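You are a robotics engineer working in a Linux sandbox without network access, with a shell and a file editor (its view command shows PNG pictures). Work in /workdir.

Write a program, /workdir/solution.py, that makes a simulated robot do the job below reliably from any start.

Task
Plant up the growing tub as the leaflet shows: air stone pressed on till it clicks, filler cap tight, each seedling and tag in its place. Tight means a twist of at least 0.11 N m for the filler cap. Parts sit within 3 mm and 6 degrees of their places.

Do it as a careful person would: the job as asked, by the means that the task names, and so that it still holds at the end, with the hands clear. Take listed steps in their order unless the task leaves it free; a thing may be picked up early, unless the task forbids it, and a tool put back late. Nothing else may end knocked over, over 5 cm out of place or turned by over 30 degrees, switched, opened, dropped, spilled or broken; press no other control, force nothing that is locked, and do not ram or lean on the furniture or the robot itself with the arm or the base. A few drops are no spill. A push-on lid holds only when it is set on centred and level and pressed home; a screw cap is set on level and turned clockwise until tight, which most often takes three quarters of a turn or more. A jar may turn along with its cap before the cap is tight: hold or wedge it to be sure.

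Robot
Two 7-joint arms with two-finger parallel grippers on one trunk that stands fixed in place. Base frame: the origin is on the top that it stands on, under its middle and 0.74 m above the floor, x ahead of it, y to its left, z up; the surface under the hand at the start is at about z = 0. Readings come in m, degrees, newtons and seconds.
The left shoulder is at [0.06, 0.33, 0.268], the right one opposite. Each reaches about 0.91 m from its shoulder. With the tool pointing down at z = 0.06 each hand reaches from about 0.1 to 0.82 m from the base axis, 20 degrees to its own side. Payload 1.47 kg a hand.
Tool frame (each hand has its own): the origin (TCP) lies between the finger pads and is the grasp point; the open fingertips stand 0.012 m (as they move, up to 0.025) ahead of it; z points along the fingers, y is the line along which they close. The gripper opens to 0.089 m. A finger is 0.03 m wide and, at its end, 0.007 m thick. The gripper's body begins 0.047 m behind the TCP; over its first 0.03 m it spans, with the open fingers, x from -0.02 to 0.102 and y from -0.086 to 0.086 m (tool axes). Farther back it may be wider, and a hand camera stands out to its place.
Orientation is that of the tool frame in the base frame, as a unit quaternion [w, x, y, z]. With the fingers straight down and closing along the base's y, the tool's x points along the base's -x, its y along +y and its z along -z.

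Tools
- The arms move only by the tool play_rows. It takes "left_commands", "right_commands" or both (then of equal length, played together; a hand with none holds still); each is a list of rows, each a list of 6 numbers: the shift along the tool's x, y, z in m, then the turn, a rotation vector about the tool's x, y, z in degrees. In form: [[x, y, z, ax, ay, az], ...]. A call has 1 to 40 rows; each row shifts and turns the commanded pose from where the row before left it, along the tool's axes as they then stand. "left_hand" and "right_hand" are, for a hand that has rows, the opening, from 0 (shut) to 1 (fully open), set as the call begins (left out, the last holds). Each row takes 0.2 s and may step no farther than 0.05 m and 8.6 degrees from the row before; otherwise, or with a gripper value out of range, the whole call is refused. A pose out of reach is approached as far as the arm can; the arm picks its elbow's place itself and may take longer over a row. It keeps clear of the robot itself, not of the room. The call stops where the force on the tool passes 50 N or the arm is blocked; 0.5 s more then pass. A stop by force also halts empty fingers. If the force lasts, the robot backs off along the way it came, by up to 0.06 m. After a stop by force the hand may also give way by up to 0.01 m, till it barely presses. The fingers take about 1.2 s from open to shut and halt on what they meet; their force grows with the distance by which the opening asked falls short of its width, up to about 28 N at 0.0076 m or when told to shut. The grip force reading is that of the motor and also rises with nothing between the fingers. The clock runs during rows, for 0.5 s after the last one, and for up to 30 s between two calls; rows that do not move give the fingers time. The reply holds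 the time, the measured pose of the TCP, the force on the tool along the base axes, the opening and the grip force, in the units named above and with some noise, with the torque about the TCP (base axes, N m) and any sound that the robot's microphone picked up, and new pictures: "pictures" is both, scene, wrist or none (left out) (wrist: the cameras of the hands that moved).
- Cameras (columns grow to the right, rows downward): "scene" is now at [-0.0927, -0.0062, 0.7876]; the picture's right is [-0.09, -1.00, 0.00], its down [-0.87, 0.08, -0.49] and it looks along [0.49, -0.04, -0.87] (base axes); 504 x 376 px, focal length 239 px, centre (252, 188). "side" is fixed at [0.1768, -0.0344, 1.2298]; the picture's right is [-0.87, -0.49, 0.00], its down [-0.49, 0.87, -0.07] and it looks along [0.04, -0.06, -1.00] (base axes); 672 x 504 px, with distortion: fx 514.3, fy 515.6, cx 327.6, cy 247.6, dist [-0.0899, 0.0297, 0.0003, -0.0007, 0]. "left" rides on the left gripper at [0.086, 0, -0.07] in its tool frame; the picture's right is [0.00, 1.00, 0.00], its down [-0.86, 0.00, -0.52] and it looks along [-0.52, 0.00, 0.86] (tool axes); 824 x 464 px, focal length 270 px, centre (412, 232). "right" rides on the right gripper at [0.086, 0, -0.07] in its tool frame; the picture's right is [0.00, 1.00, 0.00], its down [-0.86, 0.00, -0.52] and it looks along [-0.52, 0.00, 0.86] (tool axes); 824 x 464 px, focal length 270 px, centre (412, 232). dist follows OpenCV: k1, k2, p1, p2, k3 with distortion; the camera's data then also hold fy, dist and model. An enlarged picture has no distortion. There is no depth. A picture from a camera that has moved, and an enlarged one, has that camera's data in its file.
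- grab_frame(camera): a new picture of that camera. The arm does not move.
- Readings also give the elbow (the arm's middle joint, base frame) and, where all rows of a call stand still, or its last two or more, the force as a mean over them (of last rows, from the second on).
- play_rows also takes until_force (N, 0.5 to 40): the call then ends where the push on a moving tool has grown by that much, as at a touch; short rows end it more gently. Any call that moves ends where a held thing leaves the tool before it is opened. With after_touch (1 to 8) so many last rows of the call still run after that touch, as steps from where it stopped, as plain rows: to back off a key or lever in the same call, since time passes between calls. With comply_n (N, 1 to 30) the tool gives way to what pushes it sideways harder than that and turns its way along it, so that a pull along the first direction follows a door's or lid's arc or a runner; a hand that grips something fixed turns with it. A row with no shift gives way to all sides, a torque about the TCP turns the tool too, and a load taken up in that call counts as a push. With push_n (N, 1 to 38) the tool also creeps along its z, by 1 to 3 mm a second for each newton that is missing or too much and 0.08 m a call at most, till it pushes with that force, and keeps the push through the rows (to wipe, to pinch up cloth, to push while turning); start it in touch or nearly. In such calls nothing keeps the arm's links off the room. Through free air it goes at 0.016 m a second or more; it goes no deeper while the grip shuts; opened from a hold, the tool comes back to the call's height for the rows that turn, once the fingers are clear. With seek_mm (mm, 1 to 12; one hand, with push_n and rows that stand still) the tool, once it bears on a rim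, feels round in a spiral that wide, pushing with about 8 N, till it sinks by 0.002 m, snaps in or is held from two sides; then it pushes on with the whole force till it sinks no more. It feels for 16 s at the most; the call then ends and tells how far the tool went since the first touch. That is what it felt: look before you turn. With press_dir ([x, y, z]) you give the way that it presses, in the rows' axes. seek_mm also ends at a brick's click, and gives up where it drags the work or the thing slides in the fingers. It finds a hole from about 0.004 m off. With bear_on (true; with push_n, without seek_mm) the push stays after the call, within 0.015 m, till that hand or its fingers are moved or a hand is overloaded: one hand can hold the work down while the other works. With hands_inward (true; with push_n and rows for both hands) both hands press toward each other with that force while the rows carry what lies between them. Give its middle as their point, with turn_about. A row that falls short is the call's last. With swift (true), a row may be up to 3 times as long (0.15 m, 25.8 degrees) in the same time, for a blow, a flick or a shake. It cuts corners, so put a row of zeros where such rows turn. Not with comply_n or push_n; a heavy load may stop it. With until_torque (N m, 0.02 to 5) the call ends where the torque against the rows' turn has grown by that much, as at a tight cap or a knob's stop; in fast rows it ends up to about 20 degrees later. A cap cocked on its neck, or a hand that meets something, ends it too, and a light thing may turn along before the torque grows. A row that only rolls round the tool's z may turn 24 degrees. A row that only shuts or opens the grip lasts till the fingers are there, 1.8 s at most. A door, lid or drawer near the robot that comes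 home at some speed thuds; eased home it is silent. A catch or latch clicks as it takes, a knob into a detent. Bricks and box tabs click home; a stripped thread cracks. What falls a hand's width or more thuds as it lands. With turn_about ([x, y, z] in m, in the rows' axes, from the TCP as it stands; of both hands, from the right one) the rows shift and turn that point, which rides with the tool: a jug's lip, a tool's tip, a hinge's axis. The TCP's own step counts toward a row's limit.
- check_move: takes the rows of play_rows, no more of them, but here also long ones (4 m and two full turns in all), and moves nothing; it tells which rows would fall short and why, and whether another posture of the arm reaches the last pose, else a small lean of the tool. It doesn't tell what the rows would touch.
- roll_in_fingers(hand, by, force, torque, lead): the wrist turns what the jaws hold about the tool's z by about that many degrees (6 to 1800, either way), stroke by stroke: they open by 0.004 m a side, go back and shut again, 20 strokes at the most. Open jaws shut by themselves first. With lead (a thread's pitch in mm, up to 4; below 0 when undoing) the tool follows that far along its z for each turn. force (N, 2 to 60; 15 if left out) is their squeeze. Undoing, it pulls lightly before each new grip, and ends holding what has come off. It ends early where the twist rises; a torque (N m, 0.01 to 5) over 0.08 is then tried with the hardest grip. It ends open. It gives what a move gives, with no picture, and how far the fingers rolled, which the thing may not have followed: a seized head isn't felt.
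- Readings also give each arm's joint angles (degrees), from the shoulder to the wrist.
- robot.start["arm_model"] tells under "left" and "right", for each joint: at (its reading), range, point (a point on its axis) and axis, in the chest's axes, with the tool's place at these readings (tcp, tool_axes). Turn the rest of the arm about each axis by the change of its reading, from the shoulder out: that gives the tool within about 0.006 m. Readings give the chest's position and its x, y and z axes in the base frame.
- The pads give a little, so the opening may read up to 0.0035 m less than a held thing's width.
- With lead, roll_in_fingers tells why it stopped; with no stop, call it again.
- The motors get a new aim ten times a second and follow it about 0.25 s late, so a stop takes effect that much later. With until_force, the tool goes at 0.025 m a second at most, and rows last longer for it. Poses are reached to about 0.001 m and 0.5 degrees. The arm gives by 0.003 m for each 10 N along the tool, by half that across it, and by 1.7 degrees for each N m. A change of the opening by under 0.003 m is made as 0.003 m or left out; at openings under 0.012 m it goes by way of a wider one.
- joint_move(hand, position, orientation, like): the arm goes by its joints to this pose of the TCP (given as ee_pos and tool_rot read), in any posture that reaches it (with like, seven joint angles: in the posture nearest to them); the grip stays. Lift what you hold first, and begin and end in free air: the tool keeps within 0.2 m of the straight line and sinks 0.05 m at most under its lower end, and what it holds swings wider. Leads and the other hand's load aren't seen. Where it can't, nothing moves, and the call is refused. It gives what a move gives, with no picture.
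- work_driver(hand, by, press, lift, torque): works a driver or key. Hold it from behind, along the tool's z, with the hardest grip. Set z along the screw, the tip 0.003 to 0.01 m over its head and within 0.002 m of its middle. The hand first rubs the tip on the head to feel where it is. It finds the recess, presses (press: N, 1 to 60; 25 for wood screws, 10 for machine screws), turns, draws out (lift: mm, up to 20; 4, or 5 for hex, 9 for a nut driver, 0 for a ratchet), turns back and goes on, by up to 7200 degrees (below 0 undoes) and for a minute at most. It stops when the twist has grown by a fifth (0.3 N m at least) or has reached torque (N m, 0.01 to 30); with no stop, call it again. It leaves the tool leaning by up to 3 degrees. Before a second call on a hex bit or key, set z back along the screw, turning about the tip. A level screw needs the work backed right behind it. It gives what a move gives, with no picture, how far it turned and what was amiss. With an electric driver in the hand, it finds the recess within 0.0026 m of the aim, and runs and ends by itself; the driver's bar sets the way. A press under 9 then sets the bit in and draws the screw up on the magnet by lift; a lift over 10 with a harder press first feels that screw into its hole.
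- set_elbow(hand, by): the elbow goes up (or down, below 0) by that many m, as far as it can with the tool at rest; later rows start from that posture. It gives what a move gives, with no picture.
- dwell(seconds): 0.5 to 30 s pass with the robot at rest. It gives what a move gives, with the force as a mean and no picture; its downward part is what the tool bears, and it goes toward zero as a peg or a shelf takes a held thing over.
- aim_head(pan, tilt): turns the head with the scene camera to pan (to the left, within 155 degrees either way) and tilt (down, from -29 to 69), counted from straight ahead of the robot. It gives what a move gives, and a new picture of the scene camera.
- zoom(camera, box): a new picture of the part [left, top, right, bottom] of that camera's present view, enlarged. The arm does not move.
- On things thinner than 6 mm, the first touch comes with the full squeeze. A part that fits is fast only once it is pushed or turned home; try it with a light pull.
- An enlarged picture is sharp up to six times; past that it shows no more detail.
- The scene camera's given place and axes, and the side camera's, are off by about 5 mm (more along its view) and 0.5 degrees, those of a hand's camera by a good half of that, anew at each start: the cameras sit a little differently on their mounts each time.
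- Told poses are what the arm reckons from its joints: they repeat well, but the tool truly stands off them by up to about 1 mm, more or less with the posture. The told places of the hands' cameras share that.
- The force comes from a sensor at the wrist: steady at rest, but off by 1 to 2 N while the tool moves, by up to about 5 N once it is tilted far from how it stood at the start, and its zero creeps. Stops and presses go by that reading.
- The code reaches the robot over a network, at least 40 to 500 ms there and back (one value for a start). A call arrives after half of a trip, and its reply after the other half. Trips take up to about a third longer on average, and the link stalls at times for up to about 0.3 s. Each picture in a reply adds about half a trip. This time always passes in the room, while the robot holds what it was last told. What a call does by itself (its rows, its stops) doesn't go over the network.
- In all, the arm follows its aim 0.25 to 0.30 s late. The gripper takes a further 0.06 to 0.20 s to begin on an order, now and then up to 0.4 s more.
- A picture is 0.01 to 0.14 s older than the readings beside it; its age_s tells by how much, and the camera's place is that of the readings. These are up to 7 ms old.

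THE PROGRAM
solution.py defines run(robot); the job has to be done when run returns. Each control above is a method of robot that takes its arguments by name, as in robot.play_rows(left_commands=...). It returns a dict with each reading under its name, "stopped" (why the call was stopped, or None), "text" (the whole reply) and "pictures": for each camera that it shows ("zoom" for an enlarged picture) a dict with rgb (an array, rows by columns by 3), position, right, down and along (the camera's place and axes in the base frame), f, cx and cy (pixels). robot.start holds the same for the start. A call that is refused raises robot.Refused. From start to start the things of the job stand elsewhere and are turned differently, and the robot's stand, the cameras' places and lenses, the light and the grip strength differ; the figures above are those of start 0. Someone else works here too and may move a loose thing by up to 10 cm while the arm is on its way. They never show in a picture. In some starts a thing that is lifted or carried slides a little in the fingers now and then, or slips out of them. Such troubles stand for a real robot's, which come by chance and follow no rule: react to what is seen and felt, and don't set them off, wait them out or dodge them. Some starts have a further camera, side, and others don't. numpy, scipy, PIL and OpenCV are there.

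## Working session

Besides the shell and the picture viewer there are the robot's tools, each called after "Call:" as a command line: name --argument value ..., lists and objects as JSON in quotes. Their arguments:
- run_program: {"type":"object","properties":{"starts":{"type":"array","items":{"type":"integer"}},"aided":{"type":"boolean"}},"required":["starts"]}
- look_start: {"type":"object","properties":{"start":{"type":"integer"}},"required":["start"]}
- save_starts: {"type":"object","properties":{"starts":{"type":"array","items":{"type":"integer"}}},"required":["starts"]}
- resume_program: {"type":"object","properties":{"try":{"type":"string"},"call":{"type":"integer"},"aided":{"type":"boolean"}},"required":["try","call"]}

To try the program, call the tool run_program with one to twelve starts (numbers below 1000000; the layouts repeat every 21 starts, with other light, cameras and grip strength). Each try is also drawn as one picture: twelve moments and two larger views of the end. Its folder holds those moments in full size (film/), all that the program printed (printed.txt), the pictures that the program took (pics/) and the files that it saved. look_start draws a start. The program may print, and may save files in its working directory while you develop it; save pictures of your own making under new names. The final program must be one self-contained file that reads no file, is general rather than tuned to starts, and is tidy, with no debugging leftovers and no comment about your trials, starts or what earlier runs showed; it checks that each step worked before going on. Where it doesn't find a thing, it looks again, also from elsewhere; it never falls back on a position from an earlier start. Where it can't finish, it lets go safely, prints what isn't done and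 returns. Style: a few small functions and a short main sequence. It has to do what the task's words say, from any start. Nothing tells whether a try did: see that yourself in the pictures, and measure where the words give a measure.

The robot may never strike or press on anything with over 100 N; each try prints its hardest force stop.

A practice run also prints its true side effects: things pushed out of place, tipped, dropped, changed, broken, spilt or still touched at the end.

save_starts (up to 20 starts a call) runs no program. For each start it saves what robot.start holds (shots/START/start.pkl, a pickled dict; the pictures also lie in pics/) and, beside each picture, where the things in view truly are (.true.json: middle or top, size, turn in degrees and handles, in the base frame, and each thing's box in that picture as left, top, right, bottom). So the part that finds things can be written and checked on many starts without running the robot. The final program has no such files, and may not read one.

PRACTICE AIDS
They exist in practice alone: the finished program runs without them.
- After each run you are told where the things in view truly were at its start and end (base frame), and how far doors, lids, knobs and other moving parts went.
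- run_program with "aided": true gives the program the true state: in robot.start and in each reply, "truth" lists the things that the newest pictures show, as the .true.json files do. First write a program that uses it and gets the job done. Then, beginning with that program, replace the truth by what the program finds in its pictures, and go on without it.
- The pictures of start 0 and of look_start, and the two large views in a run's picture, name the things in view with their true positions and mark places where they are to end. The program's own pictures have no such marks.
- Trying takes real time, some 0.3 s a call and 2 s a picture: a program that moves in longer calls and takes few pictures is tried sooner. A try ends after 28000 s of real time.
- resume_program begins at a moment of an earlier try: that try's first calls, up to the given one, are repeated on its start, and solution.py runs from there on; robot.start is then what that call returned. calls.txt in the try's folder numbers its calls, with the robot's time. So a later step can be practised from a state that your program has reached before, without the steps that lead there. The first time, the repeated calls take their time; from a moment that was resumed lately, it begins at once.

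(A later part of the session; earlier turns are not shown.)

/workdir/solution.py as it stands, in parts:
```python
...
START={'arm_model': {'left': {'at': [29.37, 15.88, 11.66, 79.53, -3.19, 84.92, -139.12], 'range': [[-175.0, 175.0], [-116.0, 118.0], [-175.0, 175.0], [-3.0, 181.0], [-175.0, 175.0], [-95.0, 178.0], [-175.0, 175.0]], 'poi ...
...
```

View /workdir/tmp/m.png

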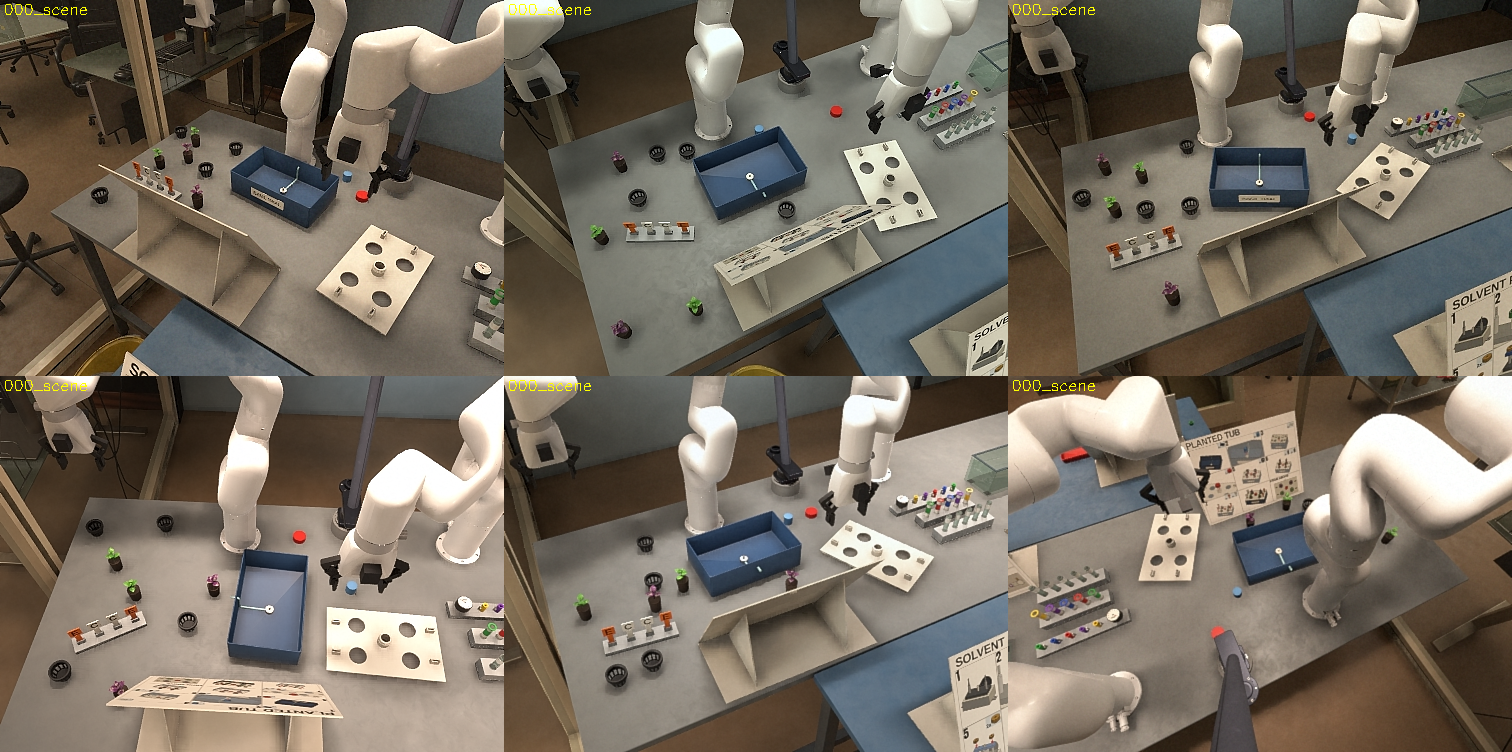

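```bash
cd /workdir; df -h . | tail -1; ls runs/010_start0 runs/010_start0/pics | head -40; cat runs/010_start0/pics/$(ls runs/010_start0/pics | grep json | head -1); du -sh runs/*; mkdir -p src
cat > src/a_head.py <<'EOF'
"""Plant up the growing tub: air stone, lid, filler cap, net pots, seedlings and tags.

Lengths are in metres, angles in degrees, and poses are 4 x 4 matrices in the base frame.
"""
import itertools
from dataclasses import dataclass

import cv2
import numpy as np
from scipy.optimize import least_squares
from scipy.spatial.transform import Rotation


class Setback(Exception):
    """A step did not work out as planned."""


# ---------------------------------------------------------------- geometry

def pose(x=0.0, y=0.0, z=0.0, yaw=0.0, pitch=0.0, roll=0.0):
    T = np.eye(4)
    T[:3, :3] = Rotation.from_euler("ZYX", [yaw, pitch, roll], degrees=True).as_matrix()
    T[:3, 3] = x, y, z
    return T


def moved(T, points):
    return points @ np.swapaxes(T[..., :3, :3], -1, -2) + T[..., None, :3, 3]


def heading(vector):
    return np.degrees(np.arctan2(vector[..., 1], vector[..., 0]))


def wrapped(angle, period=360):
    return (angle + period / 2) % period - period / 2


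def apart(A, B):
    """Distance between two poses, seen from above."""
    return np.linalg.norm(A[:2, 3] - B[:2, 3])


def tilt(T):
    return np.degrees(np.arccos(np.clip(T[2, 2], -1, 1)))


def ring(radius, z, x=0.0, y=0.0, count=40):
    a = np.linspace(0, 2 * np.pi, count, endpoint=False)
    return np.c_[x + radius * np.cos(a), y + radius * np.sin(a), np.full(count, z)]


def slab(half_x, half_y, *heights, x=0.0, y=0.0):
    corners = itertools.product((x - half_x, x + half_x), (y - half_y, y + half_y), heights)
    return np.array(list(corners))


def block(T, half_x, half_y, top, radius=0.0, x=0.0, y=0.0):
    """An upright obstacle: a rectangle in the frame T, grown by a radius."""
    centre = (T @ pose(x, y))[:3, 3]
    return [centre[0], centre[1], np.radians(heading(T[:3, 0])), half_x, half_y, radius, centre[2] + top]


def clearance(centres, radii, blocks):
    """Least distance from each set of spheres to the blocks."""
    x, y, turn, half_x, half_y, radius, top = np.array(blocks, np.float32).T
    c = centres.astype(np.float32)[..., None]
    dx, dy = c[..., 0, :] - x, c[..., 1, :] - y
    u = np.abs(dx * np.cos(turn) + dy * np.sin(turn)) - half_x
    v = np.abs(dy * np.cos(turn) - dx * np.sin(turn)) - half_y
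    side = np.hypot(u.clip(0), v.clip(0)) + np.maximum(u, v).clip(None, 0) - radius
    above = c[..., 2, :] - top
    distance = np.hypot(side.clip(0), above.clip(0)) + np.maximum(side, above).clip(None, 0)
    return (distance.min(-1) - radii).min(-1)
EOF
cat > src/c_arm.py <<'EOF'


# ---------------------------------------------------------------- arms

FULL_GAP = 0.089
CAMERA = np.array([[0, -0.8566, -0.5159, 0.086], [1, 0, 0, 0], [0, -0.5159, 0.8566, -0.07], [0, 0, 0, 1]])
TUCKED = ([-35, 0, 125, 0, 90], [-10, 0, 95, 0, 95])
STILL = [0.0] * 6


def tip_length(gap):
    """How far the fingertips stand ahead of the grasp point."""
    return np.sqrt(0.055 ** 2 - (gap / 2 - 0.01) ** 2) - 0.03


def hand_spheres(gap):
    """Rows of x, y, z and radius that cover the hand, in the tool frame."""
    tip, half = tip_length(gap), gap / 2
    finger = [(x, half + 0.004, tip - 0.004, 0.005) for x in (-0.011, 0, 0.011)]
    finger += [(x, half + 0.007, tip - back, 0.009) for x in (-0.008, 0.008) for back in (0.017, 0.031)]
    finger += [(0, half + 0.008, tip - 0.05, 0.019), (0, half + 0.028, tip - 0.077, 0.026), (0, 0.035, -0.1, 0.042)]
    body = [(0.086, 0, -0.07, 0.027), (0.068, 0, -0.105, 0.03), (0.04, 0, -0.14, 0.035), (0, 0, -0.14, 0.05)]
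    return np.array(finger + [(x, -y, z, r) for x, y, z, r in finger] + body)


class Arm:
    """One arm: its kinematics, its latest readings and its basic moves."""

    def __init__(self, robot, side, readings):
        self.robot, self.side, self.readings = robot, side, readings
        model, chest = robot.start["arm_model"][side], np.array(robot.start["chest position"])
        self.zero, self.limits = np.array(model["at"]), np.array(model["range"])
        self.points = np.array(model["point"]) + chest
        self.axes = np.array(model["axis"]) / np.linalg.norm(model["axis"], axis=1)[:, None]
        self.home = pose(*(model["tcp"] + chest))
        self.home[:3, :3] = Rotation.from_matrix(np.array(model["tool_axes"]).T).as_matrix()
        self.foot = pose(*self.points[0, :2])
        self.inward = -np.sign(self.foot[1, 3])
        self.mount = np.zeros(6)
        self.load = np.zeros((0, 4))

    def read(self, name):
        return np.array(self.readings[f"{self.side}_{name}"], float)

    @property
    def tool(self):
        T = pose(*self.read("ee_pos"))
        T[:3, :3] = Rotation.from_quat(np.roll(self.read("tool_rot"), -1)).as_matrix()
        return T

    def forward(self, Q):
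        """Tool poses, joint places and joint axes for rows of joint angles."""
        T, places, axes = np.tile(np.eye(4), (len(Q), 1, 1)), [], []
        for point, axis, angle in zip(self.points, self.axes, np.radians(Q - self.zero).T):
            places.append(T[:, :3, :3] @ point + T[:, :3, 3])
            axes.append(T[:, :3, :3] @ axis)
            T[:, :3, :3] = T[:, :3, :3] @ Rotation.from_rotvec(angle[:, None] * axis).as_matrix()
            T[:, :3, 3] = places[-1] - T[:, :3, :3] @ point
        return T @ self.home, np.stack(places, 1), np.stack(axes, 1)

    def inverse(self, goals, Q):
        """Joint angles near Q for the goal poses, and whether each is reached."""
        for _ in range(25):
            T, places, axes = self.forward(Q)
            turn = Rotation.from_matrix(goals[:, :3, :3] @ T[:, :3, :3].transpose(0, 2, 1)).as_rotvec()
            error = np.hstack([goals[:, :3, 3] - T[:, :3, 3], 0.3 * turn])
            J = np.concatenate([np.cross(axes, T[:, None, :3, 3] - places), 0.3 * axes], 2)
            damped = J.transpose(0, 2, 1) @ J + 1e-4 * np.eye(6)
            step = np.degrees(J @ np.linalg.solve(damped, error[..., None]))[..., 0]
            step /= np.maximum(1, np.abs(step).max(1) / 20)[:, None]
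            Q = np.clip(Q + step, self.limits[:, 0] + 3, self.limits[:, 1] - 3)
        return Q, np.linalg.norm(error, axis=1) < 0.001

    def guess(self, goals, swing):
        """Elbow-up joint angles to start a search from, with the elbow swung aside."""
        bearing = heading(goals[:, :3, 3] - self.foot[:3, 3])
        Q = np.tile([0.0, -30, -swing, 140, 0, 70, 0], (len(goals), 1))
        Q[:, 0] = self.axes[0, 2] * bearing + swing
        Q[:, 6] = self.axes[0, 2] * wrapped(bearing - heading(goals[:, :3, 0]))
        return Q

    def spheres(self, Q, gap):
        """Spheres that cover the links, then the hand and its load: centres, radii, count of links."""
        T, joints, _ = self.forward(Q)
        chain = [joints[:, 1], joints[:, 2], joints[:, 3], joints[:, 5], moved(T, np.array([[0, 0, -0.25]]))[:, 0],
                 joints[:, 6]]
        links = [(a + (b - a) * share, radius)
                 for a, b, count, radius in zip(chain, chain[1:], (4, 1, 6, 1, 2), (0.075, 0.07, 0.065, 0.06, 0.055))
                 for share in np.arange(count) / count]
        hand = np.vstack([hand_spheres(gap), self.load])
        centres = np.concatenate([np.stack([c for c, _ in links], 1), moved(T, hand[:, :3])], 1)
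        return centres, np.r_[[r for _, r in links], hand[:, 3]], len(links)

    def call(self, control, **arguments):
        reply = getattr(self.robot, control)(**arguments)
        self.readings.update(reply)
        return reply

    def play(self, rows, gap=None, **options):
        if gap is not None:
            options[f"{self.side}_hand"] = float(np.clip(gap / FULL_GAP, 0, 1))
        return self.call("play_rows", **{f"{self.side}_commands": rows}, **options)

    def slide(self, goal, step=0.04, **options):
        """Move the tool on a straight line."""
        start = self.tool
        shift = goal[:3, 3] - start[:3, 3]
        turn = Rotation.from_matrix(start[:3, :3].T @ goal[:3, :3]).as_rotvec(degrees=True)
        count = int(np.clip(np.ceil(max(np.linalg.norm(shift) / step, np.linalg.norm(turn) / 8)), 1, 39))
        frames = start[:3, :3] @ Rotation.from_rotvec(np.outer(np.arange(count), turn / count), True).as_matrix()
        rows = [[*map(float, R.T @ shift / count), *map(float, turn / count)] for R in frames]
        return self.play(rows + [STILL], **options)

    def swing(self, q):
        """Move by the joints to a posture."""
        T = self.forward(q[None])[0][0]
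        quaternion = np.roll(Rotation.from_matrix(T[:3, :3]).as_quat(), 1)
        reply = self.call("joint_move", hand=self.side, position=T[:3, 3].tolist(),
                          orientation=quaternion.tolist(), like=q.tolist())
        if reply["stopped"]:
            raise Setback(f"the {self.side} arm was stopped on its way")
EOF
cat > tmp/t1.py <<'EOF'
import pickle,types
exec(open('src/a_head.py').read()); exec(open('src/c_arm.py').read())
st=pickle.load(open('shots/7/start.pkl','rb')); rb=types.SimpleNamespace(start=st)
for side in('left','right'):
    a=Arm(rb,side,dict(st))
    Q=np.array([[0,*t,0] for t in TUCKED],float); print(a.forward(Q)[0][:,:3,3].round(3)); print(a.forward(Q)[1][0].round(3))
    G=np.array([pose(.35,a.foot[1,3]+.1*a.inward,.1,40,-12,180)])
    for sw in(0,50,-50): print(a.inverse(G,a.guess(G,sw))[0].round(), a.inverse(G,a.guess(G,sw))[1], a.forward(a.guess(G,sw))[0][0,:3,3].round(2))
    v=st['pictures'][side]; C=a.tool@CAMERA; print(C[:3,:].round(4), v['position'],v['right'],v['down'],v['along'])
EOF
python tmp/t1.py
```

```text
/dev/vda        252G  1.7G   80G   3% /
runs/010_start0:
calls.txt
film
film.png
pics
printed.txt
shots.pkl
solution.py

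runs/010_start0/pics:
112_zoom.json
112_zoom.png
115_zoom.json
115_zoom.png
117_zoom.json
117_zoom.png
121_zoom.json
121_zoom.png
123_zoom.json
123_zoom.png
126_zoom.json
126_zoom.png
130_zoom.json
130_zoom.png
132_zoom.json
132_zoom.png
139_zoom.json
139_zoom.png
141_zoom.json
141_zoom.png
144_zoom.json
144_zoom.png
146_zoom.json
146_zoom.png
149_zoom.json
149_zoom.png
151_zoom.json
151_zoom.png
155_zoom.json
155_zoom.png
{"position": [0.4029, -0.2985, 0.1507], "right": [0.3409, -0.9401, 0.0019], "down": [-0.8042, -0.2905, 0.5185], "along": [-0.4869, -0.1783, -0.8551], "f": 720.8, "cx": 413.3, "cy": 202.7, "age_s": 0.108}7.3M	runs/003_start0
17M	runs/004_start0
6.0M	runs/005_start5
50M	runs/006_start0
42M	runs/007_start0
15M	runs/008_start0
15M	runs/009_start0
35M	runs/010_start0
[[0.353 0.33  0.369]
 [0.471 0.33  0.426]]
[[ 0.06   0.33   0.268]
 [ 0.06   0.33   0.268]
 [-0.108  0.33   0.508]
 [-0.065  0.33   0.538]
 [ 0.277  0.33   0.616]
 [ 0.277  0.33   0.616]
 [ 0.353  0.33   0.519]]
[[ 14. -23.  11. 164. -12.  33.  74.]] [ True] [0.37 0.22 0.26]
[[ 48. -24. -26. 163. -35.  39.  91.]] [ True] [0.34 0.18 0.21]
[[-16. -30.  46. 164.  19.  34.  52.]] [ True] [0.37 0.27 0.21]
[[ 0.      0.8566  0.5159  0.3752]
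 [ 1.     -0.0021  0.0034 -0.0298]
 [ 0.004   0.5159 -0.8566  0.3759]] [ 0.3747 -0.0294  0.3762] [8.0e-04 1.0e+00 1.6e-03] [ 0.8563 -0.0015  0.5165] [ 0.5165  0.001  -0.8563]
[[ 0.353 -0.33   0.369]
 [ 0.471 -0.33   0.426]]
[[ 0.06  -0.33   0.268]
 [ 0.06  -0.33   0.268]
 [-0.108 -0.33   0.508]
 [-0.065 -0.33   0.538]
 [ 0.277 -0.33   0.616]
 [ 0.277 -0.33   0.616]
 [ 0.353 -0.33   0.519]]
[[ 22. -27.  -5. 169.   5.  26. -28.]] [ True] [ 0.37 -0.22  0.26]
[[ 47. -31. -38. 168. -27.  29.  -5.]] [ True] [ 0.34 -0.18  0.21]
[[ -6. -29.  28. 168.  35.  31. -48.]] [ True] [ 0.37 -0.27  0.21]
[[ 0.      0.8566  0.5159 -0.0177]
 [ 1.      0.      0.     -0.7304]
 [ 0.      0.5159 -0.8566  0.4342]] [-0.0177 -0.7305  0.4349] [-0.e+00  1.e+00 -7.e-04] [8.563e-01 4.000e-04 5.166e-01] [ 5.166e-01 -5.000e-04 -8.563e-01]
```

```bash
cd /workdir; cat > tmp/t2.py <<'EOF'
import pickle,types,sys
exec(open('src/a_head.py').read())
from PIL import Image
def ortho(v,xs,ys,z):
    P=np.stack(np.meshgrid(xs,ys,[z],indexing='ij'),-1)[:,:,0]
    d=P-v['position']; zz=d@v['along']
    u=(v['cx']-.5+v['f']*(d@v['right'])/zz).astype('f'); w=(v['cy']-.5+v['f']*(d@v['down'])/zz).astype('f')
    return cv2.remap(v['rgb'].astype('f'),u,w,1,borderValue=(np.nan,)*3)
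for s in list(range(23))+[42]:
    st=pickle.load(open(f'/workdir/shots/{s}/start.pkl','rb')); v=st['pictures']['right']
    ys=np.arange(-1.0,-0.35,.004)
    im=ortho(v,np.arange(.3,.7,.004),ys,0)
    w=np.log((im[...,0]+8)/(im[...,2]+8)); w[im.max(2)<25]=np.nan
    st_=np.nan_to_num(np.clip(w[:,:-4]-w[:,4:],-.25,.25))
    sc=st_.mean(0); i=sc.argmax(); sc2=sc.copy(); sc2[max(0,i-6):i+7]=0
    print(s,round(ys[i+2],3),sc[i].round(3),'next',round(ys[sc2.argmax()+2],3),sc2.max().round(3))
EOF
python tmp/t2.py
```

```text
0 -0.556 0.24 next -0.696 0.035
1 -0.852 0.25 next -0.692 0.066
2 -0.548 0.25 next -0.988 0.063
3 -0.856 0.25 next -0.54 0.078
4 -0.448 0.209 next -0.868 0.066
5 -0.652 0.247 next -0.568 0.071
6 -0.452 0.25 next -0.924 0.069
7 -0.86 0.25 next -0.712 0.104
8 -0.648 0.248 next -0.504 0.04
9 -0.752 0.25 next -0.608 0.052
10 -0.552 0.25 next -0.712 0.033
11 -0.848 0.25 next -0.704 0.072
12 -0.856 0.25 next -0.716 0.068
13 -0.556 0.247 next -0.752 0.034
14 -0.744 0.25 next -0.596 0.04
15 -0.556 0.25 next -0.724 0.037
16 -0.544 0.218 next -0.952 0.029
17 -0.456 0.25 next -0.92 0.061
18 -0.448 0.205 next -0.864 0.037
19 -0.86 0.25 next -0.364 0.094
20 -0.448 0.189 next -0.856 0.044
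21 -0.548 0.243 next -0.748 0.031
22 -0.856 0.25 next -0.696 0.058
42 -0.548 0.245 next -0.728 0.04
```

```bash
cd /workdir; cat > tmp/dbg.py <<'EOF'


# ---- test harness
import pickle, time, traceback
LOG = []
class Rec:
    def __init__(s, robot):
        s.r = robot; s.start = robot.start; s.Refused = robot.Refused
        if 'arm_model' not in s.start: s.start = dict(START, **s.start)
        LOG.append(('start', {}, robot.start)); s.truth = robot.start.get('truth')
    def __getattr__(s, name):
        def f(**kw):
            try: r = getattr(s.r, name)(**kw)
            except s.r.Refused as e:
                print('   REFUSED', name, e); raise
            q = dict(r)
            q['pictures'] = {k: dict(p, rgb=cv2.imencode('.jpg', p['rgb'], [1, 95, cv2.IMWRITE_JPEG_SAMPLING_FACTOR, cv2.IMWRITE_JPEG_SAMPLING_FACTOR_444])[1]) for k, p in r.get('pictures', {}).items()}
            LOG.append((name, kw, q)); s.truth = r.get('truth', s.truth)
            extra = [l for l in r.get('text', '').split('\n') if 'heard' in l or 'reach' in l or 'left the' in l]
            if r.get('stopped') or extra: print('     [%d] t=%s' % (len(LOG) - 1, r.get('t')), name, str(r.get('stopped'))[:110], extra)
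            return r
        return f
_run = run
def run(robot):
    try: _run(Rec(robot))
    except Exception: traceback.print_exc(); print(traceback.format_exc())
    finally: pickle.dump(LOG, open('log.pkl', 'wb'))
EOF
cat > tmp/survey0.py <<'EOF'

def bench_end(v):
    ys=np.arange(-1.0,-0.35,.004)
    P=np.stack(np.meshgrid(np.arange(.3,.7,.004),ys,[0],indexing='ij'),-1)[:,:,0]
    d=P-v['position']; zz=d@v['along']
    u=(v['cx']-.5+v['f']*(d@v['right'])/zz).astype('f'); w=(v['cy']-.5+v['f']*(d@v['down'])/zz).astype('f')
    im=cv2.remap(v['rgb'].astype('f'),u,w,1,borderValue=(np.nan,)*3)
    w=np.log((im[...,0]+8)/(im[...,2]+8)); w[im.max(2)<25]=np.nan
    return ys[np.nan_to_num(np.clip(w[:,:-4]-w[:,4:],-.25,.25)).mean(0).argmax()+2]

class Room:
    def __init__(self, robot):
        readings = dict(robot.start)
        self.arms = [Arm(robot, side, readings) for side in ("left", "right")]
        self.end = bench_end(robot.start['pictures']['right'])
    def blocks(self):
        return [block(pose(0, self.end - 0.54), 2, 0.5, 2), block(pose(-0.06), 0.05, 0, 1, 0.05), block(pose(.6,0),.1,1,.27), block(pose(),2,2,.15)]
    def margin(self, arm, Q, gap):
        centres, radii, links = arm.spheres(Q, gap)
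        other = next(a for a in self.arms if a is not arm)
        theirs, their_radii, _ = other.spheres(other.read("joint angles")[None], FULL_GAP)
        between = np.linalg.norm(centres[:, :, None] - theirs[0], axis=-1) - their_radii - radii[:, None]
        own = clearance(centres[:, links:], radii[links:], [block(arm.foot, 0, 0, 0.34, 0.07)])
        return np.minimum.reduce([clearance(centres, radii, self.blocks()), between.min((1, 2)), own])
    def travel(self, arm, goal):
        start = arm.read("joint angles")
        vias = [np.r_[a[0], tuck, b[6]] for tuck in TUCKED for a in (start, goal) for b in (start, goal)]
        routes = [[goal]] + [[v, goal] for v in vias] + [[u, v, goal] for u in vias for v in vias if u is not v]
        def slack(route):
            Q = np.vstack([np.linspace(a, b, 24) for a, b in zip([start] + route, route)])
            return self.margin(arm, Q, arm.read("finger_gap"))
        ends = self.margin(arm, np.array([start, goal]), arm.read("finger_gap")).min()
        for route in routes:
            if slack(route).min() > min(ends, 0.01) - 0.004:
                print(arm.side,'route',len(route),'slack',slack(route).min().round(3),np.round(goal))
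                for q in route: arm.swing(q)
                return
        raise Setback("no free way")
    def lookouts(self, arm, bearings):
        goals = np.array([arm.foot @ pose(yaw=b * arm.inward) @ pose(0.38, 0, 0.43, 0, -20, 180) for b in bearings])
        Q, ok = arm.inverse(goals, arm.guess(goals, 0))
        return Q[ok & (self.margin(arm, Q, FULL_GAP) > 0.01)]
    def park(self, arm):
        self.travel(arm, self.lookouts(arm, range(-50, 30, 10))[0])

def run(robot):
    room = Room(robot); left, right = room.arms
    print('end', room.end)
    for arm in room.arms:
        T = arm.tool; T[2, 3] = max(T[2, 3], 0.38); arm.slide(T)
    room.park(left)
    for arm in (right, left):
        for q in room.lookouts(arm, (60, 35, 10, -20)):
            room.travel(arm, q); arm.call('grab_frame', camera=arm.side)
        room.park(arm); arm.call('grab_frame', camera=arm.side)
EOF
cat src/a_head.py src/c_arm.py tmp/survey0.py tmp/dbg.py > solution.py
cat > tmp/fake.py <<'EOF'
import pickle, numpy as np
from scipy.spatial.transform import Rotation
class Fake:
    """kinematic stand-in, no pictures"""
    class Refused(Exception): pass
    def __init__(s, n, Arm):
        s.start=pickle.load(open(f'/workdir/shots/{n}/start.pkl','rb')); s.r=dict(s.start); s.r['pictures']={}
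        s.arm={h:Arm(s,h,s.r) for h in('left','right')}; s.n=0
    def set(s,h,q):
        T=s.arm[h].forward(np.array(q,float)[None])[0][0]
        s.r[h+'_joint angles']=list(q); s.r[h+'_ee_pos']=list(T[:3,3]); s.r[h+'_tool_rot']=list(np.roll(Rotation.from_matrix(T[:3,:3]).as_quat(),1)); s.n+=1
        return dict(s.r)
    def joint_move(s,hand,position,orientation,like): return s.set(hand,like)
    def grab_frame(s,camera): return dict(s.r)
    def play_rows(s,**kw):
        for h in('left','right'):
            if h+'_hand' in kw: s.r[h+'_finger_gap']=kw[h+'_hand']*.089
            if h+'_commands' in kw:
                a=s.arm[h]; T=a.tool; q=a.read('joint angles')
                for row in kw[h+'_commands']:
                    D=np.eye(4); D[:3,3]=row[:3]; D[:3,:3]=Rotation.from_rotvec(row[3:],True).as_matrix(); T=T@D
                q,ok=a.inverse(T[None],q[None])
                if not ok[0]: print('FAKE: short',h,T[:3,3])
                s.set(h,q[0])
        return dict(s.r)
EOF
python - <<'EOF'
import sys; sys.path.insert(0,'/workdir/tmp'); sys.path.insert(0,'/workdir')
import solution as S, fake, time
for n in range(21):
    t=time.time(); print('==',n)
    import io,contextlib
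    b=io.StringIO()
    with contextlib.redirect_stdout(b):
        try: S._run(fake.Fake(n,S.Arm))
        except S.Setback as e: print('SETBACK',e)
    L=b.getvalue().split('\n'); print(L[0],len(L),[l for l in L[1:] if l and 'route 1' not in l],min(float(l.split()[4]) for l in L if 'slack' in l),round(time.time()-t,1))
EOF
```

```text
== 0
end -0.5559999999999996 13 [] 0.043 0.2
== 1
end -0.8519999999999999 13 [] 0.043 0.2
== 2
end -0.5479999999999996 13 [] 0.041 0.1
== 3
end -0.8559999999999999 13 [] 0.043 0.1
== 4
end -0.4479999999999995 10 [] 0.008 0.1
== 5
end -0.6519999999999997 13 [] -0.03 0.1
== 6
end -0.4519999999999995 10 [] 0.037 0.1
== 7
end -0.8599999999999999 13 [] 0.043 0.1
== 8
end -0.6479999999999997 13 [] -0.034 0.1
== 9
end -0.7519999999999998 13 [] 0.043 0.1
== 10
end -0.5519999999999996 13 [] 0.043 0.1
== 11
end -0.8479999999999999 13 [] 0.043 0.1
== 12
end -0.8559999999999999 13 [] 0.043 0.1
== 13
end -0.5559999999999996 13 [] -0.008 0.1
== 14
end -0.7439999999999998 13 [] -0.045 0.1
== 15
end -0.5559999999999996 13 [] 0.043 0.1
== 16
end -0.5439999999999996 13 [] 0.037 0.1
== 17
end -0.4559999999999995 10 [] 0.043 0.1
== 18
end -0.4479999999999995 10 [] 0.02 0.1
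== 19
end -0.8599999999999999 13 [] 0.043 0.1
== 20
end -0.4479999999999995 10 [] 0.021 0.1
```

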